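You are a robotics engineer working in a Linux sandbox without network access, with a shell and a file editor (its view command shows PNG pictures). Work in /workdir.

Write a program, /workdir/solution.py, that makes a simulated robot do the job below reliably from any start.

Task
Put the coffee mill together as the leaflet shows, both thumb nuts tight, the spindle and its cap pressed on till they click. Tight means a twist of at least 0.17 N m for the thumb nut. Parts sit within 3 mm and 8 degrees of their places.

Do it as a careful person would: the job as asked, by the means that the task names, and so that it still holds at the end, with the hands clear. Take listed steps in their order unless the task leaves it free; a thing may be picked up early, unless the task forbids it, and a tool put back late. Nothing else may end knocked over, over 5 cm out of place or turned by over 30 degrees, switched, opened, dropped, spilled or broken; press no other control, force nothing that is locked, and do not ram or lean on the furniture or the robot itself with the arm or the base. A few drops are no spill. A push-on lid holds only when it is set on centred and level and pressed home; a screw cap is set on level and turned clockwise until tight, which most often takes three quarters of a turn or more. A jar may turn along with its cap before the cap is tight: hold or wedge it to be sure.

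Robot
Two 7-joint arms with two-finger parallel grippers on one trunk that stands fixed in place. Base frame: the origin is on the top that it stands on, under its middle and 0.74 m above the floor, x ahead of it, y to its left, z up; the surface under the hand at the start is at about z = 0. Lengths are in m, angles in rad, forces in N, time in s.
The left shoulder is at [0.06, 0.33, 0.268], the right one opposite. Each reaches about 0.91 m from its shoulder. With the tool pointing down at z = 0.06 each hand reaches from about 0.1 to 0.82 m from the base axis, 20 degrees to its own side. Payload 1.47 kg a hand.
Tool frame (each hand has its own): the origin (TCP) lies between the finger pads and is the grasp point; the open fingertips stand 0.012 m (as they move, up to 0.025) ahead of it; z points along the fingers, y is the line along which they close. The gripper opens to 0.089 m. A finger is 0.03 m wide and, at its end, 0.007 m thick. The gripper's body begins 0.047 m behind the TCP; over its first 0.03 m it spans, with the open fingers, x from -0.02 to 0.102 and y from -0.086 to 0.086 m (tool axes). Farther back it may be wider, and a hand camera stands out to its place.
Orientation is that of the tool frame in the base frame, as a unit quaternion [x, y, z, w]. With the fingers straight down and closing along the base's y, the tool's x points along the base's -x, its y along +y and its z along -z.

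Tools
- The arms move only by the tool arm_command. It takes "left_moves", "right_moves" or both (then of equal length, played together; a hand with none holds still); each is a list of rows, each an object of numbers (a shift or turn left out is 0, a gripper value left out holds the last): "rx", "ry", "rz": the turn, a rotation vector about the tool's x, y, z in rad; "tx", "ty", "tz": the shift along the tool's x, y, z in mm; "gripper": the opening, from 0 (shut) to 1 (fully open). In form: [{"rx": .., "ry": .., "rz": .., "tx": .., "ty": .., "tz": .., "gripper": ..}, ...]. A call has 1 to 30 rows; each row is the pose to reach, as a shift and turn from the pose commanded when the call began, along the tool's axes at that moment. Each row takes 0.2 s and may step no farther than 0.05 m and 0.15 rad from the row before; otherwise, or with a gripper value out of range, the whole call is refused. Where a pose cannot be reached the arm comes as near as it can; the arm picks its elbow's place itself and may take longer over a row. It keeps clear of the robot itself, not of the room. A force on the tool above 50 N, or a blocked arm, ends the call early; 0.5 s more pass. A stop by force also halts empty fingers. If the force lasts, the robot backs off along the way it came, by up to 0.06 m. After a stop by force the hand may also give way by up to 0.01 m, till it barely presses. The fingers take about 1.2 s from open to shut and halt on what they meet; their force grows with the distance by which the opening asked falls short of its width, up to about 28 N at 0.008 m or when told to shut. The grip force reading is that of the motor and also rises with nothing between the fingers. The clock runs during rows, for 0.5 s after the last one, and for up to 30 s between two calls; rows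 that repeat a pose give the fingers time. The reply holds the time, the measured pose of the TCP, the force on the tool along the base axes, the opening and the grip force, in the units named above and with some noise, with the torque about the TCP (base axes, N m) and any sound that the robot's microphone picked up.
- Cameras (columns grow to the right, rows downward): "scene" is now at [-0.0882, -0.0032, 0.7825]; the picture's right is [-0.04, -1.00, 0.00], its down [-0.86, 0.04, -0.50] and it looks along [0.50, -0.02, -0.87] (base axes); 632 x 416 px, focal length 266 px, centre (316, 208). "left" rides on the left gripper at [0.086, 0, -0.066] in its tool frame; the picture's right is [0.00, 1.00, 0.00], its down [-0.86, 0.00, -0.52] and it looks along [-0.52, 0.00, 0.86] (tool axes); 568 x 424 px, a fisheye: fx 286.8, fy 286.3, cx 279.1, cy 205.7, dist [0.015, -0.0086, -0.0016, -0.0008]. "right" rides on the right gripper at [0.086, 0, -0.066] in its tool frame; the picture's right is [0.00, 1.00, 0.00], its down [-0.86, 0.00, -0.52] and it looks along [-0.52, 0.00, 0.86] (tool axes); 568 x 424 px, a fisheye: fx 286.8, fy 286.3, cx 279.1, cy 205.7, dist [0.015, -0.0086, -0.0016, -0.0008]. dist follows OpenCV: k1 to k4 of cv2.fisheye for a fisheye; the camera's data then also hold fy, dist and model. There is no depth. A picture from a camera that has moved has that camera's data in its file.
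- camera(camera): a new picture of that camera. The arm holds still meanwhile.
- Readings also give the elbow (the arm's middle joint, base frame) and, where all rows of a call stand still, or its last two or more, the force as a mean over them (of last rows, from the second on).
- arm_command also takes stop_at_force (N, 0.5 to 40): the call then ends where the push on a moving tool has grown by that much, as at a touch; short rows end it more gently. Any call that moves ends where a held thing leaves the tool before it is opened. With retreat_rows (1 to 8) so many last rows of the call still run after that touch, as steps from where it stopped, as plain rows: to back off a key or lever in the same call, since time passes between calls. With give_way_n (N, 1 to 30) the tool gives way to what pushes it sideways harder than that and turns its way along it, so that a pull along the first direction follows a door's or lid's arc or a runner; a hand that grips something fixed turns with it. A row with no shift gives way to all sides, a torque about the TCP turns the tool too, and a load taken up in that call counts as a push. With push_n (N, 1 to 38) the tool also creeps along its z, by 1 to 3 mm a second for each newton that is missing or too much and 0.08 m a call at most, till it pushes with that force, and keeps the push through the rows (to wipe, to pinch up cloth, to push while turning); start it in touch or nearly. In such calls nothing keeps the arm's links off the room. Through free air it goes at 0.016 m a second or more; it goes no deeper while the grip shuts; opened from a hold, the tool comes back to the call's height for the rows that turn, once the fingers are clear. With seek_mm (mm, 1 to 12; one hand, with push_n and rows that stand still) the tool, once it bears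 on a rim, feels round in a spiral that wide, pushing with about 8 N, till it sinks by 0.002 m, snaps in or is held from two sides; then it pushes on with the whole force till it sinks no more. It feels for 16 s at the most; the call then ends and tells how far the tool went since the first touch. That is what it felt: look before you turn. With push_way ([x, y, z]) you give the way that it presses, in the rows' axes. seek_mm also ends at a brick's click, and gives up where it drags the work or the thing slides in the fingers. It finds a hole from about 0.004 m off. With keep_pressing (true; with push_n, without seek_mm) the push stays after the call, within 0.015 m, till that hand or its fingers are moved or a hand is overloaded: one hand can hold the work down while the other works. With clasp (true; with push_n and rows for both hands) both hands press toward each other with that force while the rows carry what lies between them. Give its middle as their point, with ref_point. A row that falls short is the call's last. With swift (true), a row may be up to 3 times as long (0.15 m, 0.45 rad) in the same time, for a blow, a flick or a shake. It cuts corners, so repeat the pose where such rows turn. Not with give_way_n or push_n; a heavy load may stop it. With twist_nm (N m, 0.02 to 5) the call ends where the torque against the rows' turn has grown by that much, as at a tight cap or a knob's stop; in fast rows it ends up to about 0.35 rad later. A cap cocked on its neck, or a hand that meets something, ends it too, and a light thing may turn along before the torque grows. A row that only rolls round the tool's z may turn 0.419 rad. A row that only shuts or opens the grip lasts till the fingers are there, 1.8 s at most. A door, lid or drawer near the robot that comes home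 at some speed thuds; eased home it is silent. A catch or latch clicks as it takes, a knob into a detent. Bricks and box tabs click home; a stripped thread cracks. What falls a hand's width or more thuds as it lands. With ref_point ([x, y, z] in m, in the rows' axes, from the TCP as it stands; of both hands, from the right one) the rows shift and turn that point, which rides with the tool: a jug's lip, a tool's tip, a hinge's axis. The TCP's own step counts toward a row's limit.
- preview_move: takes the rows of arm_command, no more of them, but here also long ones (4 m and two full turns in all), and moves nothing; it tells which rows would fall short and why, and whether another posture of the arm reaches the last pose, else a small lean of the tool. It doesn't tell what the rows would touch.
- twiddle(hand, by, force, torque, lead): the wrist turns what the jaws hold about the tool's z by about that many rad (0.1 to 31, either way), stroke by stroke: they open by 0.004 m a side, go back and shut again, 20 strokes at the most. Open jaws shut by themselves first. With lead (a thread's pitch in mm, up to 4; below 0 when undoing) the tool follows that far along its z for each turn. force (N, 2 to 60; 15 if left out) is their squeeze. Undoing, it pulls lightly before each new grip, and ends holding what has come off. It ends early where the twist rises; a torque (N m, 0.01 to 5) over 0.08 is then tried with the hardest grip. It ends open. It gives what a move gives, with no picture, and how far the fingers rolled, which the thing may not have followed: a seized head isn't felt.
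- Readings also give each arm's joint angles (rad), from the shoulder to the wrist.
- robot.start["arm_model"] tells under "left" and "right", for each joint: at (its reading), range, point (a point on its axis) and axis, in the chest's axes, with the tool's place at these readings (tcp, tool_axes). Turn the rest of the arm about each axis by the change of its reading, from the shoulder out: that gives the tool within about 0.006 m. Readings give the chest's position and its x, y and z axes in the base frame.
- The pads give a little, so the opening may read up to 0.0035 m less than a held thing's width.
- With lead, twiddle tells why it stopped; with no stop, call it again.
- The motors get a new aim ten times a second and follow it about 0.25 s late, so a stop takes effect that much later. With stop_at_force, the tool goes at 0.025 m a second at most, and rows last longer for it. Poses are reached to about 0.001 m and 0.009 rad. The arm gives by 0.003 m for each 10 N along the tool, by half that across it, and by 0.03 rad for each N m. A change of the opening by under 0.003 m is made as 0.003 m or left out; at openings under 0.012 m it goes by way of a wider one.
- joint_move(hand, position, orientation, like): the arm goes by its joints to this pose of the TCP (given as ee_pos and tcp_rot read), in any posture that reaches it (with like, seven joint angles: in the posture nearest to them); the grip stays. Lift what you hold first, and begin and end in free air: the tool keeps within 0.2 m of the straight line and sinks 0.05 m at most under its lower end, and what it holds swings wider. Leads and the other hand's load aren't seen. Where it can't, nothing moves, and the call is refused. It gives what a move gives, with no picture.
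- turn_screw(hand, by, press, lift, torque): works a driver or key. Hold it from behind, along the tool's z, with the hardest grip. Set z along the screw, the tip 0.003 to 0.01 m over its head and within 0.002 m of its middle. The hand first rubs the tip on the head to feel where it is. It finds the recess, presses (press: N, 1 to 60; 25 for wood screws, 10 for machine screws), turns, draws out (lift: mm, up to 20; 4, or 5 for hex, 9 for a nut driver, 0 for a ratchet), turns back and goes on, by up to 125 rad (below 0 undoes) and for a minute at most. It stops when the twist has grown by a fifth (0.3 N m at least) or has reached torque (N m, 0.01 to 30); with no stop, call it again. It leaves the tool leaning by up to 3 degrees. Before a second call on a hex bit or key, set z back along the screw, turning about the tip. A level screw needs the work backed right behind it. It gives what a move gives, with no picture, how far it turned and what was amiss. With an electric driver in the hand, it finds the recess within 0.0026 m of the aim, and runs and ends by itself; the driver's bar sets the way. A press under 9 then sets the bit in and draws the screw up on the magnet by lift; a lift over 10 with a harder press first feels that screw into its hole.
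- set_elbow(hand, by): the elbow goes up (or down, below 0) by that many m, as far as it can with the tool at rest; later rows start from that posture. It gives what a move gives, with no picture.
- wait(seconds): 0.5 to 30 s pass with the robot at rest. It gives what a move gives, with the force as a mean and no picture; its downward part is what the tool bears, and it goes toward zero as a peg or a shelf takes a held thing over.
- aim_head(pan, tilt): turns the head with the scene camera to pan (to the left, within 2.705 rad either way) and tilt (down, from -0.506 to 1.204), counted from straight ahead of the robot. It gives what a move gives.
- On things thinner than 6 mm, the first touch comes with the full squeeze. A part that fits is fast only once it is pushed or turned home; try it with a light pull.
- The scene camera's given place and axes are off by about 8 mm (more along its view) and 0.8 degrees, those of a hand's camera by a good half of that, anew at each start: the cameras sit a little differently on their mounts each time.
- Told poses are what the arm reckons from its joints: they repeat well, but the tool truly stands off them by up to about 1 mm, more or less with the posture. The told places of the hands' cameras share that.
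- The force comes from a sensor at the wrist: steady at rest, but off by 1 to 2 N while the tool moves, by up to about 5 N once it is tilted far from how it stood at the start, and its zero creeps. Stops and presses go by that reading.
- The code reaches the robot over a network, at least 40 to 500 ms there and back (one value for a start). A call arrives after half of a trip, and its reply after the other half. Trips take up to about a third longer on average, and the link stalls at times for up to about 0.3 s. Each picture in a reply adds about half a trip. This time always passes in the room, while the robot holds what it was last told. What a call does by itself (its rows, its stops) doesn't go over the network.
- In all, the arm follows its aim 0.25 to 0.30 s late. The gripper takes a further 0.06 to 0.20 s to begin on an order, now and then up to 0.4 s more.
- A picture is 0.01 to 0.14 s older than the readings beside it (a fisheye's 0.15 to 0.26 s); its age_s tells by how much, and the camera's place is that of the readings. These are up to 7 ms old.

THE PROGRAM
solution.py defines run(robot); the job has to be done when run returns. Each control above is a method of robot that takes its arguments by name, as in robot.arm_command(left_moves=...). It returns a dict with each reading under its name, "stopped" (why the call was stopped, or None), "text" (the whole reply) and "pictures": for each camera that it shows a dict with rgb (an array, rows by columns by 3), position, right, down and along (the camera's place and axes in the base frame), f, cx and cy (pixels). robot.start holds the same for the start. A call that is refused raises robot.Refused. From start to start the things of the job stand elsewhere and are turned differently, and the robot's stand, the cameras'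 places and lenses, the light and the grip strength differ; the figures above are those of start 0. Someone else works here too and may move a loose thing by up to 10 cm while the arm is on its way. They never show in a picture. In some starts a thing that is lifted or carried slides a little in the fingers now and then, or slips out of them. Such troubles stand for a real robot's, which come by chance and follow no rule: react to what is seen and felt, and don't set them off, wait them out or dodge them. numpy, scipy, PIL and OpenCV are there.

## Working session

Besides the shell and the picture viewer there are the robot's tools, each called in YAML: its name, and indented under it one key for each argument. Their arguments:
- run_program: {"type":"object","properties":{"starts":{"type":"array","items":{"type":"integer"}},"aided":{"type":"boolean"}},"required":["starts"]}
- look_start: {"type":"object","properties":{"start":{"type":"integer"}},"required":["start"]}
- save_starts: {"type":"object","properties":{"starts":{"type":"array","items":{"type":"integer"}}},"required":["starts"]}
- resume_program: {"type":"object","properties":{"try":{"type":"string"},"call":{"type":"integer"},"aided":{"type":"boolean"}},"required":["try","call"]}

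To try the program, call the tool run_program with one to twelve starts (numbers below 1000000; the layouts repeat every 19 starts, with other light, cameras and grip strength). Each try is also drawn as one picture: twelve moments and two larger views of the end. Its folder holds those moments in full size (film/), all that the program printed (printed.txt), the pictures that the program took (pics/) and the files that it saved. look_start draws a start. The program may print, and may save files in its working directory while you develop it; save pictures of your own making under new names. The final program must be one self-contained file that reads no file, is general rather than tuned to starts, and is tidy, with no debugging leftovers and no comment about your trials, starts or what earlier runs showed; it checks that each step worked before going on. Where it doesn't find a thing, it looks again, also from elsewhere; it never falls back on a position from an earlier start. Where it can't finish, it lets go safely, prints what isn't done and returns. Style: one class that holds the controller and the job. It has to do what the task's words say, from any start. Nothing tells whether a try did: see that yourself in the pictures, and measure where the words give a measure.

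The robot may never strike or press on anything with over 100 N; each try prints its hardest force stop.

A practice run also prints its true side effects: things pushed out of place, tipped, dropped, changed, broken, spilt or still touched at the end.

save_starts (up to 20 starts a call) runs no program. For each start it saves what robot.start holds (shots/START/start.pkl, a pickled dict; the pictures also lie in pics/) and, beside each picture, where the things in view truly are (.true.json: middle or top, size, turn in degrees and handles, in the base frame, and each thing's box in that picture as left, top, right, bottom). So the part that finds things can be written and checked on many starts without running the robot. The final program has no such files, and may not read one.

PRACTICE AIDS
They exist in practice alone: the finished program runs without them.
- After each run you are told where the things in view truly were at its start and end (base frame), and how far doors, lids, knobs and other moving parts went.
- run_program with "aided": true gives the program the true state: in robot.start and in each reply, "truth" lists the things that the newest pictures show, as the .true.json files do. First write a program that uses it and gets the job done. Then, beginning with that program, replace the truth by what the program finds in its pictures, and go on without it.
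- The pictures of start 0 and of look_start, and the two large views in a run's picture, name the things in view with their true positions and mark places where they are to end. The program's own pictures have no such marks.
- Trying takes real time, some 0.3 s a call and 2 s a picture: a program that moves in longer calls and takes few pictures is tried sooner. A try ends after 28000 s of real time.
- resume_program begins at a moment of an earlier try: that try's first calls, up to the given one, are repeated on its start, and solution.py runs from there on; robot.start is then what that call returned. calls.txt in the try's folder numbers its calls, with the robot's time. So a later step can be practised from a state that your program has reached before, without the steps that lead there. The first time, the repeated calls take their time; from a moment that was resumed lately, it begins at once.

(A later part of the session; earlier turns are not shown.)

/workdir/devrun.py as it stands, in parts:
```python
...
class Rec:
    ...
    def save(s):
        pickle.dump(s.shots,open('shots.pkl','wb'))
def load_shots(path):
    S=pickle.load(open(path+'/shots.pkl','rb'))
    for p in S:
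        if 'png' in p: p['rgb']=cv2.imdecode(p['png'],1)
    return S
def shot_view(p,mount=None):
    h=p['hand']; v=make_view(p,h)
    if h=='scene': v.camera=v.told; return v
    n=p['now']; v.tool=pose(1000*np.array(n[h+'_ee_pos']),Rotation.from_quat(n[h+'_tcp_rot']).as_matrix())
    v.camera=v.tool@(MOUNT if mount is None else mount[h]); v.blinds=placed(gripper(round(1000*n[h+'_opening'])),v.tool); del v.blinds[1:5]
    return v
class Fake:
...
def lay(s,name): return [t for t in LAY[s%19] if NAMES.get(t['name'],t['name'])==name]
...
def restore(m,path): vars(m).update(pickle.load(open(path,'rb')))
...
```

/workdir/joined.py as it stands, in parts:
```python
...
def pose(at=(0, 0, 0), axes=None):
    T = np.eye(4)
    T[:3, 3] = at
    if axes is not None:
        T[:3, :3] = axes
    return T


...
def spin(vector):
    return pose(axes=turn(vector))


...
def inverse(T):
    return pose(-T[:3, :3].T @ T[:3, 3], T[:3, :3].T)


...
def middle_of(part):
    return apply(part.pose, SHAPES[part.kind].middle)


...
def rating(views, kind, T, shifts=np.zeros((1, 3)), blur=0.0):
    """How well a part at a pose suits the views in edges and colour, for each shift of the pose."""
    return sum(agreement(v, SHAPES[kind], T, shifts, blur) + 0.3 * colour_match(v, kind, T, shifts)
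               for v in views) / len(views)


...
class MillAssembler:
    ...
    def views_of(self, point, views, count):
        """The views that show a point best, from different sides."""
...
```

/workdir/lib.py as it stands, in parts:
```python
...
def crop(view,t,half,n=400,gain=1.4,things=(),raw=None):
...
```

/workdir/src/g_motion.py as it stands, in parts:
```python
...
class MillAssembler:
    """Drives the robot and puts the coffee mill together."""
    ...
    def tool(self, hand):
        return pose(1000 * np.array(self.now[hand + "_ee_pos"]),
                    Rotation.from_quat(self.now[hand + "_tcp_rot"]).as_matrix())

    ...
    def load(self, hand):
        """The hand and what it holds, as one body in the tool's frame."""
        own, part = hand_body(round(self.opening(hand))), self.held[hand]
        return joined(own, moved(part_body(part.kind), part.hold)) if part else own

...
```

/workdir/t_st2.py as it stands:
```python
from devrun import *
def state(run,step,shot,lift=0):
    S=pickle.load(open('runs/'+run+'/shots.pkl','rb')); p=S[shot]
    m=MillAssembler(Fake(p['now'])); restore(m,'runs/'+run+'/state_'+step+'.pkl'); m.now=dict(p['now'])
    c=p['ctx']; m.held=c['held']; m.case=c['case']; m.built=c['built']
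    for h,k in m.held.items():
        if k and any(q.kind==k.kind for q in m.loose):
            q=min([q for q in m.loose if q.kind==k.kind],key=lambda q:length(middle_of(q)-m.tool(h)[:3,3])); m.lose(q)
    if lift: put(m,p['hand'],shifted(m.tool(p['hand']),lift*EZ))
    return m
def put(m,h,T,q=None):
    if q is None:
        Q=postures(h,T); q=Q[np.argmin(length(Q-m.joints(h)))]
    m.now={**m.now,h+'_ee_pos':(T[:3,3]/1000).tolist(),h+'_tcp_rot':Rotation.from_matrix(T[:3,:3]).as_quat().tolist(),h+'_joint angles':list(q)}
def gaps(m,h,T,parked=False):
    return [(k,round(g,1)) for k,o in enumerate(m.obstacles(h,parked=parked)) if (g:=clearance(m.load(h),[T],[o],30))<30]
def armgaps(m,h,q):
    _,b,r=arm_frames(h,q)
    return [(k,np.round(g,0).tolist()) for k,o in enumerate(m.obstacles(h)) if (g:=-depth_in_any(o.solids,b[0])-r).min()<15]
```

```bash
cd /workdir && sed -n 766,835p runs/026_start33/log.txt | grep -E 'camera|TRUE|seated|plan' | cut -c1-150; python - <<'E'
from devrun import *
S=load_shots('runs/026_start33')
ims=[]
for k,p in enumerate(S):
    if p['tag'] in('collar','crank') and p.get('truth'):
        for t in p['truth']:
            if 'collar' in t['name']:
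                v=shot_view(p,p['ctx']['mount'])
                im=crop(v,1000*np.array(t['centre']),26,260,gain=2.6); cv2.putText(im,f"{k} t{t['tilt']}",(4,16),0,.5,(255,0,0),1); ims.append(im)
print(len(ims))
save('v/collar.png',ims[:20],5)
E
```

```text
643 camera right shot 96
646 camera right shot 97
649 camera right shot 98
    TRUE collar [0.475, -0.419, 0.009] tilt 0 | believed [[475.6, -419.0, 9.5]]
  plan collar | collar None right 45 2.75 4.0
653 camera right shot 99
658 camera right shot 100
    TRUE hold collar [0.2  0.75 0.51] tilt 0 177.2 
668 camera right shot 101
671 camera right shot 102
674 camera right shot 103
    TRUE collar [0.343, -0.45, 0.014] tilt 90 | believed [[343.9, -450.5, 14.9]]
  plan collar | collar collar right -55 10.266666666666667 3.7
678 camera right shot 104
683 camera right shot 105
    TRUE hold collar [0.15 0.31 0.93] tilt 90 89.8 
689 camera right shot 106
    TRUE hold collar [-0.12 -0.6  -0.2 ] tilt 180 0.2 
695 camera right shot 107
  seated [ 0.43 -0.18  0.36  0.05  0.  ] 0.33 92
  plan crank | crank crank right 0 7.375 1.1
701 camera right shot 108
16
```

View /workdir/v/collar.png

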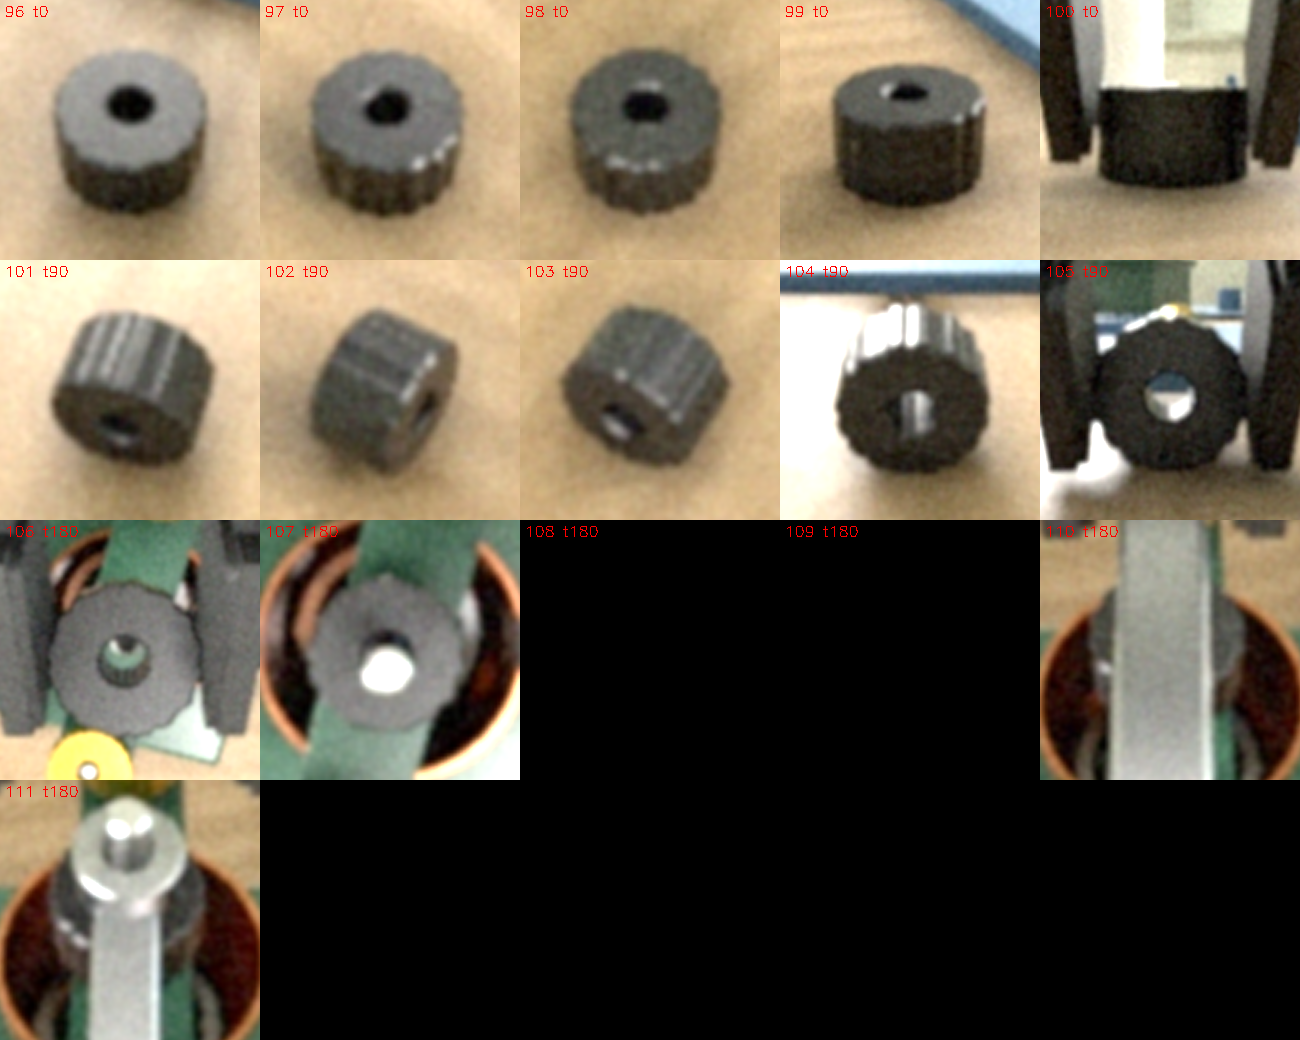

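```bash
cd /workdir && for f in runs/02[1-6]_*/log.txt; do grep -B6 'slipped out' $f | grep -E 'left the tool|slipped|thud' | sed "s|^|${f:5:11} |" | sed -E 's/F \[.*o ([0-9.]+) g [0-9.]+/o \1/' | cut -c1-200; done | head -90; cat src/d_vision.py src/d_zcolour.py
```

```text
021_start9/ 193 t=347.5 arm_command left {'rows': 3, 'last': {'tx': -22.19, 'ty': -0.34, 'tz': -87.94}} p [365.4, 527.1, 180.5] o 9.9 stopped in row 3 (left hand): the held thing left the tool; the co
021_start9/ TROUBLE ring: the ring slipped out of the fingers 349.1
021_start9/ 321 t=557.7 arm_command left {'rows': 4, 'last': {'tx': -31.11, 'ty': 0.01, 'tz': -45.36}} p [68.2, 205.0, 101.6] o 32.5 stopped in row 4 (left hand): the held thing left the tool; the com
021_start9/ TROUBLE hopper: the hopper slipped out of the fingers 559.4
021_start9/ 426 t=852.3 arm_command right {'rows': 6, 'last': {'tx': -0.06, 'ty': -0.8, 'tz': -179.0}} p [502.2, -242.1, 88.7] o 0.0 stopped in row 1 (right hand): the held thing left the tool; the co
021_start9/ TROUBLE second nut: the nut slipped out of the fingers 853.7
022_start10 203 t=397.5 joint_move left {} p [393.3, 291.5, 193.8] o 0.0 heard: thud stopped (left hand): the held thing left the tool; the commanded pose is now the measured one
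022_start10 TROUBLE spring: the spring slipped out of the fingers 398.9
022_start12 149 t=282.9 arm_command left {'rows': 4, 'last': {'tx': -17.78, 'ty': 0.11, 'tz': -52.05}} p [286.9, 426.2, 97.8] o 0.0 stopped in row 4 (left hand): the held thing left the tool; the comm
022_start12 TROUBLE cone: the cone slipped out of the fingers 284.2
022_start12 484 t=1181.5 arm_command left {'rows': 4, 'last': {'tx': -8.69, 'ty': -0.11, 'tz': -54.31}} p [244.2, -189.7, 93.6] o 0.0 stopped in row 4 (left hand): the held thing left the tool; the co
022_start12 TROUBLE cap: the cap slipped out of the fingers 1183.0
022_start18 89 t=177.9 joint_move left {} p [327.2, 162.2, 153.2] o 32.5 heard: thud stopped (left hand): the held thing left the tool; the commanded pose is now the measured one
022_start18 TROUBLE drawer: the drawer slipped out of the fingers 179.8
022_start18 231 t=427.0 arm_command left {'rows': 4, 'last': {'tx': -13.46, 'ty': -0.02, 'tz': -53.33}} p [593.7, 335.0, 89.1] o 27.3 stopped in row 4 (left hand): the held thing left the tool; the co
022_start18 TROUBLE ring: the ring slipped out of the fingers 428.6
022_start2/ 97 t=206.9 joint_move left {} p [348.1, 440.7, 351.4] o 30.0 heard: thud stopped (left hand): the held thing left the tool; the commanded pose is now the measured one
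022_start2/ TROUBLE drawer: the drawer slipped out of the fingers 208.9
025_start21 348 t=603.5 joint_move right {} p [425.6, -180.0, 221.7] o 0.0 heard: thud stopped (right hand): the held thing left the tool; the commanded pose is now the measured one
025_start21 Trouble at 605 s, with the bridge: the bridge slipped out of the fingers.
025_start23 240 t=457.5 arm_command left {'rows': 4, 'last': {'tx': -17.64, 'ty': 0.1, 'tz': -52.09}} p [284.6, 386.0, 110.2] o 43.1 stopped in row 4 (left hand): the held thing left the tool; the com
025_start23 Trouble at 459 s, with the hopper: the hopper slipped out of the fingers.
025_start23 435 t=1071.1 arm_command right {'rows': 4, 'last': {'tx': 0.17, 'ty': -0.42, 'tz': -55.0}} p [327.3, -161.2, 94.6] o 0.0 stopped in row 4 (right hand): the held thing left the tool; the co
025_start23 Trouble at 1072 s, with the crank: the crank slipped out of the fingers.
025_start38 291 t=527.7 joint_move right {} p [440.8, -201.0, 220.3] o 0.0 heard: thud stopped (right hand): the held thing left the tool; the commanded pose is now the measured one
025_start38 Trouble at 529 s, with the bridge: the bridge slipped out of the fingers.
026_start24 167 t=323.7 arm_command left {'rows': 4, 'last': {'tx': -17.58, 'ty': 0.43, 'tz': -52.11}} p [545.1, 326.9, 90.8] o 32.1 stopped in row 4 (left hand): the held thing left the tool; the com
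026_start24 Trouble at 325 s, with the ring: the ring slipped out of the fingers.
026_start24 355 t=778.2 arm_command right {'rows': 4, 'last': {'tx': 0.79, 'tz': -138.8}} p [587.0, -371.3, 217.1] o 0.0 heard: thud stopped in row 4 (right hand): the held thing left the tool; the co
026_start24 Trouble at 780 s, with the second nut: the nut slipped out of the fingers.
026_start27 175 t=319.3 arm_command left {'rows': 5, 'last': {'tx': -74.33, 'ty': -4.29, 'tz': -154.29}} p [476.0, 388.7, 99.7] o 0.0 stopped in row 1 (left hand): the held thing left the tool; the co
026_start27 Trouble at 320 s, with the cone: the cone slipped out of the fingers.
026_start27 363 t=642.3 arm_command left {'rows': 4, 'last': {'tx': 0.31, 'ty': -0.16, 'tz': -55.0}} p [207.1, -150.9, 91.0] o 0.0 stopped in row 4 (left hand): the held thing left the tool; the comma
026_start27 Trouble at 644 s, with the first nut: the nut slipped out of the fingers.
026_start31 80 t=167.9 joint_move left {} p [379.2, 110.6, 181.7] o 20.9 heard: thud stopped (left hand): the held thing left the tool; the commanded pose is now the measured one
026_start31 Trouble at 170 s, with the drawer: the drawer slipped out of the fingers.
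026_start33 728 t=1895.3 arm_command right {'rows': 4, 'last': {'tx': -0.05, 'ty': 0.24, 'tz': -55.0}} p [346.7, -248.6, 92.3] o 0.0 stopped in row 4 (right hand): the held thing left the tool; the co
026_start33 Trouble at 1897 s, with the cap: the cap slipped out of the fingers.
# ---------------------------------------------------------------- pictures

EDGE_SCALE = 10000


def make_view(picture, hand):
    """A picture with its lens, its told place and its field of edge directions."""
    rgb = picture["rgb"].astype(np.float32)
    smooth = cv2.GaussianBlur(rgb, (0, 0), 0.7)
    tone = np.log(smooth + 14)
    gx = cv2.Scharr(tone, -1, 1, 0) / 32
    gy = cv2.Scharr(tone, -1, 0, 1) / 32
    xx, yy, xy = (gx * gx).mean(2), (gy * gy).mean(2), (gx * gy).mean(2)
    floor = 0.022 ** 2 + 2 * np.median(xx + yy)
    axes = Rotation.from_matrix(np.c_[picture["right"], picture["down"], picture["along"]])
    edges = np.dstack([xx - yy, 2 * xy]) / (xx + yy + floor)[..., None]
    return Record(hand=hand, rgb=smooth, floor=floor, fields={0: np.int16(EDGE_SCALE * edges)},
                  told=pose(1000 * np.asarray(picture["position"]), axes.as_matrix()),
                  focal=np.array([picture["f"], picture.get("fy", picture["f"])]),
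                  centre=np.array([picture["cx"], picture["cy"]]), dist=picture.get("dist"),
                  blinds=[])


def recamera(view, error):
    return Record(**{**vars(view), "camera": view.camera @ error})


def project(view, points):
    c = (points - view.camera[:3, 3]) @ view.camera[:3, :3]
    radius = np.hypot(c[..., 0], c[..., 1]) + 1e-9
    angle = np.arctan2(radius, c[..., 2])
    if view.dist is None:
        spread = np.tan(np.minimum(angle, 1.4))
    else:
        spread = angle * np.polyval([*view.dist[::-1], 1], np.minimum(angle, 1.4) ** 2)
    return c[..., :2] * (spread / radius)[..., None] * view.focal + view.centre


def in_picture(view, pixels, margin=4):
    size = np.array(view.rgb.shape[1::-1])
    inside = np.all((pixels > margin) & (pixels < size - 1 - margin), -1)
    return inside if view.dist is None else inside & (length(pixels - view.centre) < 290)


def sample(image, pixels):
    """The image's values at pixels, given as rows of rows."""
    return cv2.remap(image, pixels.astype(np.float32), None, cv2.INTER_LINEAR,
                     borderMode=cv2.BORDER_REPLICATE)


def traces(view, thing, T, others=()):
    """The thing's edges in a view: points, pixels, normals, and how the pixels move with the points."""
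    eye = view.camera[:3, 3]
    points, tangents = outline(thing, apply(inverse(T), eye))
    points, tangents = apply(T, points), tangents @ T[:3, :3].T
    pixels = project(view, points)
    keep = in_picture(view, pixels) & ~hidden([*view.blinds, *others], points, eye)
    keep &= length(np.cross(tangents, unit(points - eye))) > 0.25
    points, tangents, pixels = points[keep], tangents[keep], pixels[keep]
    rates = (project(view, points[:, None] + 0.05 * np.eye(3)) - pixels[:, None]) / 0.05
    along = np.einsum("nk,nkd->nd", tangents, rates)
    normals = unit(along[:, ::-1] * [1, -1])
    return Record(points=points, pixels=pixels, normals=normals, rates=rates,
                  across=np.einsum("nkd,nd->nk", rates, normals))


def grid(reach, step):
    """Level shifts that cover a square or, with two reaches, an oblong."""
    x, y = (np.arange(-int(r / step), int(r / step) + 1) * step for r in np.broadcast_to(reach, 2))
    return np.stack(np.meshgrid(x, y, [0.0]), -1).reshape(-1, 3)


def project_shifted(view, points, shifts):
    """The pixels of points for each shift; for a small thing, from how its middle's surroundings move."""
    middle = points.mean(0)
    if len(shifts) < 20 or length(points - middle).max() > 70:
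        return project(view, points + shifts[:, None])
    probes = middle + np.r_[np.zeros((1, 3)), np.eye(3)]
    moves = project(view, probes + shifts[:, None]) - project(view, probes)
    return project(view, points) + moves[:, :1] + (points - middle) @ (moves[:, 1:] - moves[:, :1])


def agreement(view, thing, T, shifts, blur=0.0):
    """How well the thing's edges lie along those in the view, for each shift of its pose."""
    trace = traces(view, thing, T)
    if len(trace.points) < 8:
        return np.zeros(len(shifts))
    blur = round(2 * blur) / 2
    if blur not in view.fields:
        view.fields[blur] = cv2.GaussianBlur(view.fields[0], (0, 0), blur)
    x, y = trace.normals.T
    found = sample(view.fields[blur], project_shifted(view, trace.points, shifts))
    return (found[..., 0] @ (x * x - y * y) + found[..., 1] @ (2 * x * y)) / (EDGE_SCALE * len(x))


def best_match(views, thing, poses, shifts, blur):
    """The shifted pose, of all those given, that agrees best with the views."""
    scores = np.array([sum((agreement(v, thing, T, shifts, blur) for v in views), -1e-9 * length(shifts))
                       for T in poses])
    i, k = np.unravel_index(np.argmax(scores), scores.shape)
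    return shifted(poses[i], shifts[k])


def edge_peaks(view, trace, reach):
    """For each traced point, the offsets along its normal at which edges lie, and their strengths."""
    steps = np.arange(-reach - 1.5, reach + 1.6, 0.5)
    normals = trace.normals[:, None]
    lines = trace.pixels[:, None] + steps[:, None] * normals
    sideways = normals[..., ::-1] * [1, -1]
    colour = sum(sample(view.rgb, lines + k * sideways) for k in (-1.2, 0, 1.2)) / 3
    change = colour[:, 2:] - colour[:, :-2]
    size = length(change)
    before, here, after = size[:, :-2], size[:, 1:-1], size[:, 2:]
    offsets = steps[2:-2] + np.clip(0.25 * (after - before) / (2 * here - before - after + 1e-6), -0.3, 0.3)
    contrast = np.mean((change / (colour[:, 1:-1] + 14))[:, 1:-1] ** 2, -1)
    strength = contrast / (contrast + view.floor) * ((here >= before) & (here > after))
    best = np.argsort(-strength, 1)[:, :5]
    return np.take_along_axis(offsets, best, 1), np.take_along_axis(strength, best, 1) ** 2


def sliding(by, turning=1e-4):
    """The slack of a thing that can only slide and turn on a level top."""
    return [by, by, 0.01, 1e-4, 1e-4, turning]


def fit(views, thing, T, slack, reach=(6, 3, 2), others=(), pivot=np.eye(4), lens=None):
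    """Moves a thing till its edges lie on those in the views.

    slack is how far it may stray from T: three lengths and three angles along the axes of pivot, a
    frame in the thing. With lens, a like set of six, the common error of the cameras is found too.
    """
    T = prior = T @ pivot
    stiffness = 1 / np.square(np.r_[slack, [1e-6] * 6 if lens is None else lens])
    error, support, count = np.eye(4), 0.0, 0
    for span in reach:
        rows, offsets, strengths = [], [], []
        for view in views:
            view = recamera(view, error)
            trace = traces(view, thing, T @ inverse(pivot), others)
            if len(trace.points):
                pulls = [(trace.across @ F[:3, :3], apply(inverse(F), trace.points)) for F in (T, view.camera)]
                own, eye = (np.c_[a, np.cross(p, a)] for a, p in pulls)
                rows.append(np.c_[own, -eye])
                peaks = edge_peaks(view, trace, span)
                offsets.append(peaks[0])
                strengths.append(peaks[1])
        if not rows:
            break
        J, offsets, strengths = map(np.concatenate, (rows, offsets, strengths))
        strayed = np.r_[step_between(prior, T), step_between(np.eye(4), error)]
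        step = np.zeros(12)
        for width in np.geomspace(0.6 * span, max(0.2 * span, 0.55), 8):
            misses = offsets - (J @ step)[:, None]
            odds = strengths * np.exp(-0.5 * (misses / width) ** 2)
            weights = odds / (odds.sum(1, keepdims=True) + 0.15)
            trust = weights.sum(1) / (3 * width) ** 2
            H = (J.T * trust) @ J + np.diag(stiffness)
            pull = J.T @ (weights * misses).sum(1) / (3 * width) ** 2
            step += np.linalg.solve(H, pull - stiffness * (strayed + step))
        T, error = nudged(T, step[:6]), nudged(error, step[6:])
        support, count = float(odds.max(1).mean()), len(J)
    return Record(pose=T @ inverse(pivot), support=support, count=count, error=error)


# ---------------------------------------------------------------- colours

# Each stuff's brightness, redness and blueness against the table's wood, and how widely they stray.
COLOURS = {"table": ((0, 0, 0), (0.16, 0.04, 0.06)), "shade": ((-0.3, 0, 0), (0.12, 0.03, 0.05)),
           "blue": ((-0.1, -0.47, 0.55), (0.3, 0.09, 0.11)),
           "green": ((-0.5, -0.5, 0.0), (0.35, 0.13, 0.12)), "brass": ((0, 0.04, -0.6), (0.55, 0.1, 0.22)),
           "dark": ((-0.8, -0.15, 0.2), (0.35, 0.09, 0.11)), "steel": ((0, -0.18, 0.22), (0.55, 0.06, 0.08)),
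           "brown": ((-0.6, 0.07, 0.0), (0.3, 0.08, 0.12)), "copper": ((-0.8, 0.5, -0.4), (0.6, 0.2, 0.25)),
           "wood": ((-0.35, 0.1, -0.17), (0.55, 0.05, 0.09))}


def tints(rgb):
    tone = np.log(rgb + 6)
    return np.stack([tone.mean(-1), tone[..., 0] - tone[..., 1], tone[..., 2] - tone[..., 1]], -1)


def likeness(view, stuff, pixels):
    """The odds that pixels show this stuff rather than the table or a board."""
    if stuff not in view.fields:
        tint = tints(view.rgb) - view.wood

        def density(name):
            mean, spread = np.float32(COLOURS[name])
            return (1 + np.square((tint - mean) / spread) @ np.float32([0.2] * 3)) ** -4 / spread.prod()

        own, rivals = density(stuff), [name for name in ("table", "shade", "blue") if name != stuff]
        view.fields[stuff] = np.uint8(255 * own / (own + 6 + sum(map(density, rivals))) + 0.5)
    return sample(view.fields[stuff], pixels) / 255


@lru_cache(None)
def innards(kind):
    """Points inside a thing, away from its edges, by stuff."""
    points = {}
    for solid in SHAPES[kind].solids:
        drawn = apply(solid.frame, np.random.default_rng(0).uniform(-1, 1, (int(20 + solid.half.prod() ** 0.5), 3))
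                      * solid.half)
        points.setdefault(solid.stuff, []).append(drawn[depth_in(solid, drawn) > 0.7])
    return {stuff: np.random.default_rng(0).permutation(np.concatenate(p))[:40] for stuff, p in points.items()}


def colour_match(view, kind, T, shifts):
    """How much of a thing, for each shift of its pose, shows its own colours."""
    return np.mean([likeness(view, stuff, project_shifted(view, apply(T, points), shifts)).mean(1)
                    for stuff, points in innards(kind).items()], 0)


def rating(views, kind, T, shifts=np.zeros((1, 3)), blur=0.0):
    """How well a part at a pose suits the views in edges and colour, for each shift of the pose."""
    return sum(agreement(v, SHAPES[kind], T, shifts, blur) + 0.3 * colour_match(v, kind, T, shifts)
               for v in views) / len(views)


def attitudes(kind, tilts):
    """Turns of a part that tip its z by each of the tilts, toward all sides."""
    found = []
    for tilt in tilts:
        if not SHAPES[kind].round:
            headings = range(0, 180 if kind == "bridge" else 360, 8)
            found += [turn(EZ * a * DEG) @ turn(EX * tilt * DEG) for a in headings]
        else:
            count = int(1 + min(length(SHAPES[kind].hull).max(), 60) * 0.8 * abs(np.sin(tilt * DEG)))
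            found += [turn(EZ * a * 2 * np.pi / count) @ turn(EY * tilt * DEG) for a in range(count)]
    return found
```

```bash
cd /workdir && for f in runs/02[4-6]_*/log.txt; do awk '/checkpoint crank/{f=1} /checkpoint cap/{f=0} f' $f | grep -E 'inspected|TRUE|in hand|poke|seated|located|plan' | cut -c1-130 | awk -v r=${f:5:11} 'NR==1{print "== " r} {print}' | head -16; done | cut -c1-125 | grep -v -E 'located|case' | head -230
```

```text
== 024_start19
  inspected [('crank', 0.9, 0), ('crank', 0.9, 0), ('crank', 0.53, 69)]
    TRUE crank [0.469, -0.374, 0.021] tilt 0 | believed [[469.4, -374.1, 20.5]]
  plan crank | crank crank right 0 7.375 1.1
    TRUE hold crank [ 0.6  -0.88 -0.5 ] tilt 0 0.2 
    TRUE hold crank [ 0.05 -0.13 -0.05] tilt 0 0.1 
  in hand [-0.07 -0.41 -0.11 -0.14  0.86] [-0.04 -0.42 -0.24 -0.7   0.89] 0.01 0.01
  poke [0. 0.] [0.1  0.14] 0.2 [-0.49 -0.1   0.8 ] False
  seated [-0.89 -0.05  1.21  5.39 -0.2 ] 0.36 237
== 024_start22
  plan crank | crank crank right 0 7.375 1.2
    TRUE hold crank [-0.16  0.92 -0.6 ] tilt 0 0.3 
    TRUE hold crank [ 0.49 -0.04  0.05] tilt 0 0.1 
  in hand [-0.53 -0.4  -0.28 -0.19 -0.58] [-1.45 -0.43 -1.37  0.5  -0.55] 0.03 -0.01
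  poke [0. 0.] [-0.31  0.  ] -0.1 [-0.   0.2 -0.7] False
  seated [-0.52  0.01  1.17  5.27 -0.63] 0.39 234
== 024_start25
  plan crank | crank crank right 19 9.095833333333333 3.2
    TRUE hold crank [-0.04 -0.03 -0.53] tilt 0 0.1 
    TRUE hold crank [0.04 0.23 0.21] tilt 0 0.2 
  in hand [-0.15  0.42 -0.27  0.34 -0.1 ] [ 0.25  1.18 -0.68  0.66 -0.26] 0.05 0.03
  poke [0. 0.] [0.18 0.05] 20.6 [ 0.98 -1.21 -0.5 ] False
  poke [-0.6  0. ] [-0.35  0.25] -0.1 [ 1.46 -1.32  0.7 ] False
  seated [-0.65 -0.03  0.53  5.89 -1.18] 0.59 221
== 024_start32
  plan crank | crank crank right 25 8.358333333333334 2.9
    TRUE hold crank [ 0.48  0.06 -1.01] tilt 0 0.4 
    TRUE hold crank [ 0.34  0.3  -0.94] tilt 0 0.1 
  in hand [ 0.18 -0.3   0.03  0.23  0.4 ] [-0.   -0.26  0.11  0.41  0.36] 0.02 0.03
  poke [0. 0.] [0.98 0.8 ] 0.0 [-0.37  0.33  0.4 ] False
  seated [-0.47  0.33  1.28  6.07  0.21] 0.4 202
== 025_start21
  plan crank | crank crank right 0 7.375 1.8
    TRUE hold crank [ 0.01 -0.81 -5.5 ] tilt 7 0.2 SLID
    TRUE hold crank [-0.9  -0.33 -5.04] tilt 7 0.1 SLID
  in hand [ 0.3   0.66  0.31  0.04 -0.08] [ 0.43  0.62  0.92  1.04 -0.03] 0.03 0.01
  poke [0. 0.] [ 0.43 -0.57] 16.6 [ 1.42 -1.31 -1.1 ] False
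  poke [ 0.38 -0.44] [ 0.04 -0.73] 0.1 [ 0.43 -0.81  0.8 ] False
  seated [-0.6   0.78  0.98  5.64  0.17] 0.39 201
== 025_start23
  plan crank | crank crank right 0 9.095833333333333 1.4
    TRUE hold crank [ 0.21 -0.48 -0.61] tilt 1 0.5 
  inspected [('crank', 0.68, 100), ('crank', 0.49, 0), ('crank', 0.68, 96)]
    TRUE crank [0.306, -0.146, 0.008] tilt 126 | believed [[305.8, -148.1, 10.5]]
  inspected [('crank', 0.23, 90), ('crank', 0.38, 0), ('crank', 0.54, 90)]
    TRUE crank [0.306, -0.144, 0.008] tilt 90 | believed [[305.2, -142.6, 9.3]]
  inspected [('crank', np.float64(0.5), 96), ('crank', np.float64(0.5), 0), ('crank', np.float64(0.5), 96)]
    TRUE crank [0.306, -0.144, 0.008] tilt 90 | believed [[306.7, -143.2, 9.4]]
  inspected [('crank', np.float64(0.34), 97), ('crank', np.float64(0.13), 0), ('crank', np.float64(0.32), 97)]
    TRUE crank [0.306, -0.144, 0.008] tilt 90 | believed []
  inspected [('crank', 0.62, 95), ('crank', 0.52, 0), ('crank', 0.67, 90)]
    TRUE crank [0.306, -0.144, 0.008] tilt 90 | believed [[306.6, -143.2, 9.5]]
  inspected [('crank', 0.55, 90), ('crank', 0.44, 0), ('crank', 0.57, 90)]
    TRUE crank [0.354, -0.145, 0.008] tilt 90 | believed [[353.9, -143.0, 9.5]]
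== 025_start26
  inspected [('crank', 0.91, 10), ('crank', 0.9, 8), ('crank', 0.34, 98)]
    TRUE crank [0.508, -0.319, 0.017] tilt 11 | believed [[507.4, -319.2, 16.5]]
  plan crank | crank crank right 0 7.375 1.4
    TRUE hold crank [ 0.64  0.3  -1.4 ] tilt 8 7.5 
    TRUE hold crank [ 0.34 -0.33 -0.9 ] tilt 0 0.4 
  in hand [-0.31 -0.27  0.69 -0.44 -0.1 ] [-0.17 -0.28  0.8  -0.79 -0.08] 0.0 -0.0
  poke [0. 0.] [ 0.18 -0.3 ] -0.3 [-0.39 -0.17 -0.1 ] False
  seated [-0.63  0.11  0.94  5.52  1.37] 0.35 229
== 025_start28
  plan crank | crank crank left 9 8.358333333333334 2.6
    TRUE hold crank [-1.21  0.19 -0.47] tilt 0 0.3 
    TRUE hold crank [-0.75  0.34 -0.04] tilt 0 0.1 
  in hand [ 0.39 -0.07 -0.15  0.03  0.24] [ 1.44  0.59 -1.15 -0.28  0.09] 0.01 0.01
  poke [0. 0.] [-0.   -0.03] 0.2 [-0.82  0.48  0.2 ] False
  seated [-0.52 -0.09  0.93  5.34 -0.43] 0.57 163
== 025_start29
  inspected [('crank', 0.73, 12), ('crank', 0.73, 12), ('crank', 0.41, 162)]
    TRUE crank [0.246, -0.062, 0.019] tilt 9 | believed [[245.6, -61.2, 18.1]]
  plan crank | crank crank right 0 8.358333333333334 1.2
    TRUE hold crank [-1.02  0.54 -1.32] tilt 11 12.7 
    TRUE hold crank [-0.69 -0.16 -0.46] tilt 1 0.3 
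  in hand [ 0.67 -0.46 -0.26 -0.66 -0.3 ] [ 1.85  0.   -1.44 -1.26 -0.46] -0.02 0.03
  poke [0. 0.] [0.39 0.66] 20.8 [ 0.61 -1.09  0.  ] False
  poke [-0.6  0.4] [0.19 0.26] 20.2 [ 0.31 -0.7   0.3 ] False
  poke [1.2 0.2] [0.79 0.17] 20.5 [-0.09 -0.7   0.4 ] False
  poke [-0.8  0.4] [0.09 0.36] 20.6 [ 1.01 -1.09  0.2 ] False
  poke [-1.  0.] [0.09 0.26] 20.5 [ 0.21 -1.1   0.2 ] False
  poke [1.4 0.8] [1.58 0.77] 21.2 [ 0.11 -0.9   0.3 ] False
  poke [-0.6  1. ] [-0.62  1.45] 21.7 [ 0.  -0.3  0.3] False
  poke [-0.2 -0.6] [ 0.09 -0.34] -0.8 [ 0.31 -0.6   0.5 ] False
== 025_start31
  plan crank | crank crank right 14 8.358333333333334 2.8
    TRUE hold crank [-0.44 -0.31 -0.16] tilt 0 0.4 
    TRUE hold crank [-0.    0.83 -0.02] tilt 1 0.1 
  in hand [ 0.34 -0.24 -0.07  0.05 -0.05] [ 0.37 -0.22 -0.18  1.    0.57] 0.0 -0.01
  poke [0. 0.] [-0.3   0.08] 21.4 [ 0.74 -0.32  0.2 ] False
  poke [0.8 0. ] [ 0.45 -0.02] 20.6 [ 0.49 -0.75 -0.7 ] False
  poke [1. 0.] [ 0.82 -0.58] 11.7 [ 0.24 -0.37 -1.4 ] False
  poke [ 0.66 -0.25] [ 0.7  -0.39] 11.1 [ 0.37 -1.15 -0.1 ] False
  poke [ 1.   -0.46] [ 0.61 -0.34] 1.2 [-0.16 -1.07  0.4 ] False
  seated [-0.33 -0.11  1.24  5.33 -4.13] 0.42 175
== 025_start35
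  plan crank | crank crank right 25 8.358333333333334 3.0
    TRUE hold crank [-0.87  1.25 -0.12] tilt 0 0.3 
    TRUE hold crank [ 0.7  -0.1  -0.82] tilt 0 0.3 
  in hand [ 0.2   0.14 -0.01 -0.19 -0.2 ] [-1.1   0.27 -0.42 -0.12 -0.37] 0.03 0.01
  poke [0. 0.] [ 0.7  -0.44] 21.8 [-0.75 -1.   -0.2 ] False
  poke [-0.4  0. ] [ 0.01 -0.33] 21.9 [-0.78 -1.2  -0.4 ] False
  poke [-1.  0.] [-0.77 -0.83] 21.8 [ 0.18 -0.83  0.1 ] False
  poke [0.6 0.4] [0.9  0.24] 22.5 [-0.94 -0.87 -0.5 ] False
  poke [-0.4  0.6] [-0.91  1.01] 23.1 [-0.4  -0.65  0.3 ] False
  poke [-1.2  0. ] [-1.16  0.64] 23.2 [-0.02 -0.81  0.2 ] False
  poke [0.  0.6] [-0.23  0.81] 22.8 [-0.55 -1.03  0.1 ] False
  poke [ 1.6 -0.2] [ 0.97 -0.68] 22.4 [-0.79 -0.59 -0.3 ] False
  poke [-1.6 -0.2] [-1.37 -0.13] 22.8 [-0.02 -0.81 -0.9 ] False
  poke [1.6 0.4] [1.87 0.61] 23.2 [-0.48 -0.54  0.1 ] False
== 025_start38
  plan crank | crank crank right 0 7.375 1.1
    TRUE hold crank [ 0.94 -1.42 -0.45] tilt 0 0.1 
    TRUE hold crank [ 1.06 -0.17  4.84] tilt 8 0.3 SLID
  in hand [ 0.12  0.4  -0.42  0.09  0.04] [-0.62  0.16 -0.89  5.01  0.05] 0.01 -0.07
  poke [0. 0.] [ 0.33 -0.19] 21.8 [ 0.31 -0.04 -0.4 ] False
  poke [-0.6  0. ] [-0.12 -0.47] 11.7 [ 1.41  0.06 -1.7 ] False
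  poke [-0.01 -0.55] [-0.2  -0.59] 11.4 [ 1.05 -0.72  0.3 ] False
  poke [-0.12 -0.47] [ 0.11 -0.63] 2.8 [ 1.38 -0.86  0.  ] False
  seated [-0.87  0.31  1.51  5.29 -0.25] 0.41 203
== 025_start39
  inspected [('crank', 0.79, 7), ('crank', 0.79, 7), ('crank', 0.37, 177)]
    TRUE crank [0.195, -0.038, 0.018] tilt 7 | believed [[195.1, -38.8, 16.5]]
  plan crank | crank crank left 0 9.095833333333333 1.9
    TRUE hold crank [ 0.21 -0.73 -1.55] tilt 7 7.3 
    TRUE hold crank [ 0.72 -0.94 -1.43] tilt 1 0.2 
  in hand [-0.18 -0.72  0.09 -0.68  0.33] [ 0.91 -0.76  0.83 -2.53  0.45] 0.01 -0.03
  poke [0. 0.] [0.02 0.01] 20.3 [ 0.   0.9 -0.5] False
  poke [-0.8  0. ] [-0.58 -0.09] 20.3 [0.5 0.6 0.3] False
  poke [0.8 0. ] [ 0.82 -0.19] 0.3 [0.3 0.8 0.7] False
  seated [-0.69 -0.26  0.69  5.63 -0.2 ] 0.55 230
== 026_start20
  inspected [('crank', 0.84, 6), ('crank', 0.84, 6), ('crank', 0.4, 178)]
    TRUE crank [0.195, -0.038, 0.018] tilt 7 | believed [[195.1, -38.4, 17.4]]
  plan crank | crank crank right 9 7.375 1.9
    TRUE hold crank [-0.25 -0.04 -0.9 ] tilt 7 6.9 
    TRUE hold crank [-0.22 -0.32 -0.99] tilt 0 0.2 
  in hand [ 0.14 -0.5   0.45 -0.11 -0.4 ] [ 3.12 -0.34 -2.05 -0.75 -0.51] 0.01 0.06
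  poke [0. 0.] [-0.39 -0.07] 7.5 [-1.19  0.32  0.3 ] False
  poke [-0.59 -0.16] [-0.6  -0.36] -0.2 [-0.3   0.01  2.1 ] False
  seated [-0.9   0.02  0.46  5.66  0.03] 0.55 215
== 026_start21
  inspected [('crank', 0.8, 0), ('crank', 0.79, 0), ('crank', 0.51, 82)]
    TRUE crank [0.322, -0.297, 0.026] tilt 7 | believed [[321.6, -296.7, 20.5]]
  plan crank | crank crank right 0 7.375 1.8
    TRUE hold crank [ 1.28 -0.18 -5.7 ] tilt 7 0.3 SLID
    TRUE hold crank [ 1.54 -0.08 -5.66] tilt 7 0.1 SLID
  in hand [ 0.72  0.06  0.09 -0.07 -0.79] [-0.39  0.3   2.29 -5.95  0.2 ] 0.03 0.06
  poke [0. 0.] [0.51 0.51] 14.4 [-0.81  1.5  -1.6 ] False
  poke [0.38 0.99] [0.47 0.95] 9.7 [ 0.1   0.82 -0.5 ] False
  poke [0.41 1.08] [0.68 0.66] 9.4 [ 1.09  2.8  -0.3 ] False
  poke [0.68 0.66] [0.68 0.66] 8.3 [1.16 2.44 0.1 ] False
  seated [-0.65  0.35  0.82  5.43  2.76] 0.28 216
  seated [-0.66  0.34  1.69  4.84  1.25] 0.25 429
  seated [-0.67  0.35  1.62  4.7   1.29] 0.23 429
  seated [-0.53  0.26  1.44  4.96  1.2 ] 0.24 429
== 026_start24
  plan crank | crank crank right 0 7.375 1.0
    TRUE hold crank [ 0.43 -0.36 -0.28] tilt 0 0.5 
    TRUE hold crank [ 0.46 -0.67 -0.19] tilt 1 0.5 
  in hand [ 0.57 -0.24 -0.01  0.32 -0.93] [ 0.54 -0.24 -0.26  3.58 -0.96] 0.02 -0.02
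  poke [0. 0.] [0.66 0.28] 21.4 [-0.35  0.54  0.9 ] False
  poke [-0.4  0. ] [-0.01 -0.36] 21.6 [0.27 0.68 1.4 ] False
  poke [-0.6  0.4] [-1.38 -0.02] 22.4 [-0.49  0.15  2.1 ] False
  poke [ 1.  -0.4] [ 0.92 -0.15] 0.1 [-0.59  0.16  1.9 ] False
  seated [-0.21 -0.46  1.67  5.64 -0.34] 0.38 248
== 026_start27
  plan crank | crank crank right 25 8.358333333333334 3.4
    TRUE hold crank [ 0.06 -0.05 -0.49] tilt 0 0.2 
    TRUE hold crank [ 0.61 -0.64 -0.18] tilt 0 0.2 
  in hand [ 0.   -0.26 -0.46  0.07 -0.89] [-0.37 -0.06 -0.63  0.95  0.03] 0.0 0.03
  poke [0. 0.] [-0.11 -0.46] 21.7 [ 0.33 -0.27  0.5 ] False
  poke [0.6 0.2] [ 0.89 -0.46] 20.6 [-0.39 -0.14 -0.1 ] False
  poke [1.4 0.2] [ 1.6  -0.49] 11.1 [-1.16 -0.42 -0.1 ] False
  poke [ 1.   -0.55] [ 1.3  -0.52] 0.5 [-0.25 -0.53  1.1 ] False
  seated [-0.6   0.48  1.25  5.4  -0.45] 0.41 225
== 026_start29
  inspected [('crank', 0.43, 171), ('crank', 0.77, 12), ('crank', 0.38, 176)]
    TRUE crank [0.246, -0.062, 0.019] tilt 9 | believed [[245.8, -61.3, 17.8]]
  plan crank | crank crank right 0 8.358333333333334 1.2
    TRUE hold crank [ 0.88  0.22 -1.36] tilt 12 12.1 
    TRUE hold crank [-0.12  0.07 -0.95] tilt 1 0.2 
  in hand [-0.53  0.24 -0.34  0.89 -0.37] [-0.54  0.24 -0.35  0.95 -0.36] 0.0 -0.0
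  poke [0. 0.] [-0.56 -0.2 ] 19.6 [ 0.4  0.2 -1. ] False
  poke [0.8 0. ] [ 0.34 -0.4 ] -1.4 [-0.   0.6  0.4] False
  seated [-0.39 -0.08  0.46  5.49  0.44] 0.53 200
== 026_start30
  inspected [('crank', 0.91, 0), ('crank', 0.91, 0), ('crank', 0.46, 100)]
    TRUE crank [0.239, -0.572, 0.013] tilt 0 | believed [[238.5, -572.7, 12.5]]
  plan crank | crank crank right 0 7.375 1.0
    TRUE hold crank [-0.5  -1.16 -0.5 ] tilt 0 0.2 
    TRUE hold crank [ 0.31 -1.26 -0.1 ] tilt 0 0.2 
  in hand [-0.63 -0.63  0.23 -0.11  0.06] [-0.5  -0.74  0.25 -3.85  0.21] 0.05 -0.06
  poke [0. 0.] [-0.39 -0.1 ] 0.3 [0.31 0.29 0.6 ] False
  seated [-0.81 -0.14  1.03  5.47 -0.32] 0.31 201
== 026_start31
  plan crank | crank crank right 14 8.358333333333334 2.8
    TRUE hold crank [ 0.26  0.64 -0.83] tilt 0 0.4 
    TRUE hold crank [ 0.28  0.46 -0.3 ] tilt 0 0.0 
  in hand [ 0.4   0.37 -0.05  0.09 -0.11] [ 1.04  0.74 -0.75  0.98  0.48] 0.0 -0.03
  poke [0. 0.] [-0.08  0.33] 1.8 [-1.13  1.24 -1.4 ] False
  seated [-0.74  0.51  1.06  5.56 -5.95] 0.47 179
== 026_start33
  plan crank | crank crank right 0 7.375 1.1
    TRUE hold crank [ 0.13  0.77 -0.54] tilt 0 0.1 
    TRUE hold crank [-1.08 -0.24 -0.81] tilt 0 0.1 
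  in hand [-0.19 -0.59 -0.13 -0.12  0.11] [-0.07 -0.59 -0.16 -1.    0.13] -0.03 -0.04
  poke [0. 0.] [0.55 0.29] -0.0 [-0.28  0.22  0.5 ] False
  seated [-0.84  0.12  0.89  5.45 -0.57] 0.4 235
== 026_start34
  inspected [('crank', 0.82, 9), ('crank', 0.82, 9), ('crank', 0.21, 89)]
    TRUE crank [0.149, -0.139, 0.018] tilt 8 | believed [[149.7, -139.5, 16.5]]
  plan crank | crank crank left 9 8.358333333333334 2.2
    TRUE hold crank [-0.14 -0.1  -1.56] tilt 8 8.6 
    TRUE hold crank [-0.31 -0.05 -1.78] tilt 2 0.6 
  in hand [-0.96 -0.35 -0.18 -0.93  0.36] [-1.67 -0.43 -0.72 -0.35  0.63] 0.02 -0.04
  poke [0. 0.] [ 0.34 -0.38] 20.2 [0.63 0.51 0.1 ] False
  poke [-0.8  0. ] [-0.57 -0.24] 21.3 [0.81 0.43 1.1 ] False
  poke [1.2 0. ] [1.02 0.54] -0.7 [0.46 0.36 1.  ] False
  seated [-0.73  0.3   0.87  5.14  0.07] 0.5 244
== 026_start35
  plan crank | crank crank right 25 8.358333333333334 3.0
    TRUE hold crank [-1.42  1.17  0.23] tilt 0 0.2 
    TRUE hold crank [0.48 0.81 0.62] tilt 1 0.2 
  in hand [ 0.61  0.46  0.13 -0.23 -0.92] [-0.68  0.17 -0.33 -0.24 -0.45] -0.06 -0.1
  poke [0. 0.] [-0.43 -0.42] 22.2 [-0.23 -0.88  0.3 ] False
  poke [0.6 0. ] [0.74 0.72] 23.0 [ 0.01 -0.61  0.5 ] False
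  poke [-1.   0.2] [-0.08  0.64] 23.2 [ 0.08 -0.11  0.2 ] False
  poke [ 0.2 -0.8] [ 0.78 -0.4 ] 23.1 [-0.1  -0.69  0.6 ] False
```

```bash
cd /workdir && cat > t_cr2.py <<'E'
from t_st2 import *
import glob
def views_of_shots(S,ks):
    V=[]
    for k in ks:
        p=S[k]; p['rgb']=cv2.imdecode(p['png'],1); v=shot_view(p,p['ctx']['mount']); v.wood=p['ctx']['wood'].get(p['hand']); V.append(v)
    return V
if __name__=='__main__':
  for run in sorted(glob.glob('runs/02[56]_*')):
    try: S=pickle.load(open(run+'/shots.pkl','rb')); m=MillAssembler(Fake(S[-1]['now'])); restore(m,run+'/state_spindle.pkl')
    except Exception as e: continue
    s=int(run.split('start')[1]); t=lay(s,'crank')[0]
    V=views_of_shots(S,[k for k,p in enumerate(S) if p['tag']=='survey' and p['hand']!='scene']); 
    for v in V: v.wood=m.wood[v.hand]; v.camera=v.tool@m.mount[v.hand]
    m.built={}
    p=[p for p in m.loose if p.kind=='crank']
    if not p: print(run,'none'); continue
    p=p[0]; W=m.views_of(middle_of(p),V,4); out=[]
    for pitch in(0,-8,8):
        T=p.pose@HUB@spin(EY*pitch*DEG)@inverse(HUB)
        F=fit(W,SHAPES['crank'],T,[4,4,3,.25,.25,.15],(4,3,2)).pose
        out.append((round(np.arcsin(F[2,0])/DEG,1),round(np.arcsin(F[2,1])/DEG,1),round(float(rating(W,'crank',F)[0]),2)))
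    print(run[5:],'true',t['tilt'],round(1000*t['centre'][2]),'| known',round(p.score,2),p.sure,round(np.arcsin(p.pose[2,0])/DEG,1),[tuple(map(float,o)) for o in out])
E
python t_cr2.py
```

```text
025_start21 true 7 26 | known 0.73 True 0.0 [(6.9, -1.9, 0.93), (6.9, -2.2, 0.92), (-1.9, 3.7, 0.63)]
025_start23 true 0 21 | known 1.03 True -0.0 [(-0.5, -1.2, 1.03), (-0.5, -1.2, 1.03), (-0.5, -1.2, 1.03)]
025_start24 true 0 21 | known 0.88 True -0.0 [(-1.5, -0.0, 0.9), (-1.4, -0.4, 0.91), (-3.0, 0.5, 0.89)]
025_start26 true 11 17 | known 0.9 False -4.9 [(-5.0, -7.8, 0.94), (-4.8, -7.8, 0.94), (-5.0, -7.9, 0.94)]
025_start28 true 0 13 | known 0.91 True -0.0 [(0.0, 0.6, 0.92), (0.1, 0.4, 0.92), (-0.1, 1.3, 0.92)]
025_start29 true 9 19 | known 0.77 False -5.1 [(-6.3, 5.8, 0.83), (-6.3, 5.6, 0.83), (-6.3, 5.7, 0.83)]
runs/025_start31 none
025_start35 true 0 21 | known 0.78 True 0.0 [(0.3, 0.4, 0.86), (8.4, -1.7, 0.69), (0.2, 0.4, 0.86)]
025_start38 true 0 21 | known 1.04 True -0.0 [(2.2, -0.4, 1.06), (2.7, -1.0, 1.07), (1.0, -0.3, 1.06)]
025_start39 true 7 18 | known 0.81 False -7.2 [(-7.3, -0.5, 0.84), (-7.3, -0.8, 0.85), (-7.5, -0.0, 0.84)]
026_start20 true 7 18 | known 0.93 False -7.8 [(-7.8, 0.9, 0.97), (-7.7, 0.9, 0.97), (-7.9, 1.1, 0.97)]
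026_start21 true 7 26 | known 0.7 False 0.0 [(6.7, -2.4, 0.93), (7.0, -1.6, 0.93), (-1.9, 1.0, 0.64)]
026_start24 true 0 21 | known 0.88 True -0.0 [(-3.7, 0.1, 0.9), (-2.5, -0.0, 0.89), (-3.6, 0.1, 0.9)]
026_start27 true 0 13 | known 0.81 True -0.0 [(1.6, 1.0, 0.84), (1.5, 1.1, 0.84), (1.5, -0.7, 0.84)]
026_start29 true 9 19 | known 0.52 False 3.6 [(3.4, -8.5, 0.56), (-8.3, -8.1, 0.57), (1.7, -1.5, 0.57)]
026_start30 true 0 13 | known 0.0 False 0.2 [(-3.5, -2.4, 0.05), (7.0, -2.8, 0.03), (-4.7, -2.5, 0.05)]
026_start31 true 0 21 | known 0.94 True -0.0 [(-1.5, -0.3, 0.95), (-1.5, -0.1, 0.95), (-1.6, -0.1, 0.95)]
026_start33 true 0 13 | known 0.85 True -0.0 [(-0.6, 1.5, 0.86), (4.1, 0.3, 0.82), (-0.7, 1.5, 0.86)]
026_start34 true 8 18 | known 0.85 False 5.9 [(6.1, -3.8, 0.88), (6.4, -5.2, 0.87), (5.7, -2.5, 0.89)]
026_start35 true 0 21 | known 0.83 True -0.0 [(-1.0, -0.1, 0.87), (8.7, -3.0, 0.7), (-0.9, -0.0, 0.87)]
026_start36 true 6 17 | known 0.84 False -5.9 [(-6.3, -4.0, 0.88), (-6.4, -3.8, 0.88), (-5.9, -4.1, 0.88)]
026_start37 true 0 21 | known 0.96 True -0.0 [(-0.1, 0.4, 0.97), (-0.1, 0.5, 0.97), (-0.1, 0.4, 0.97)]
```

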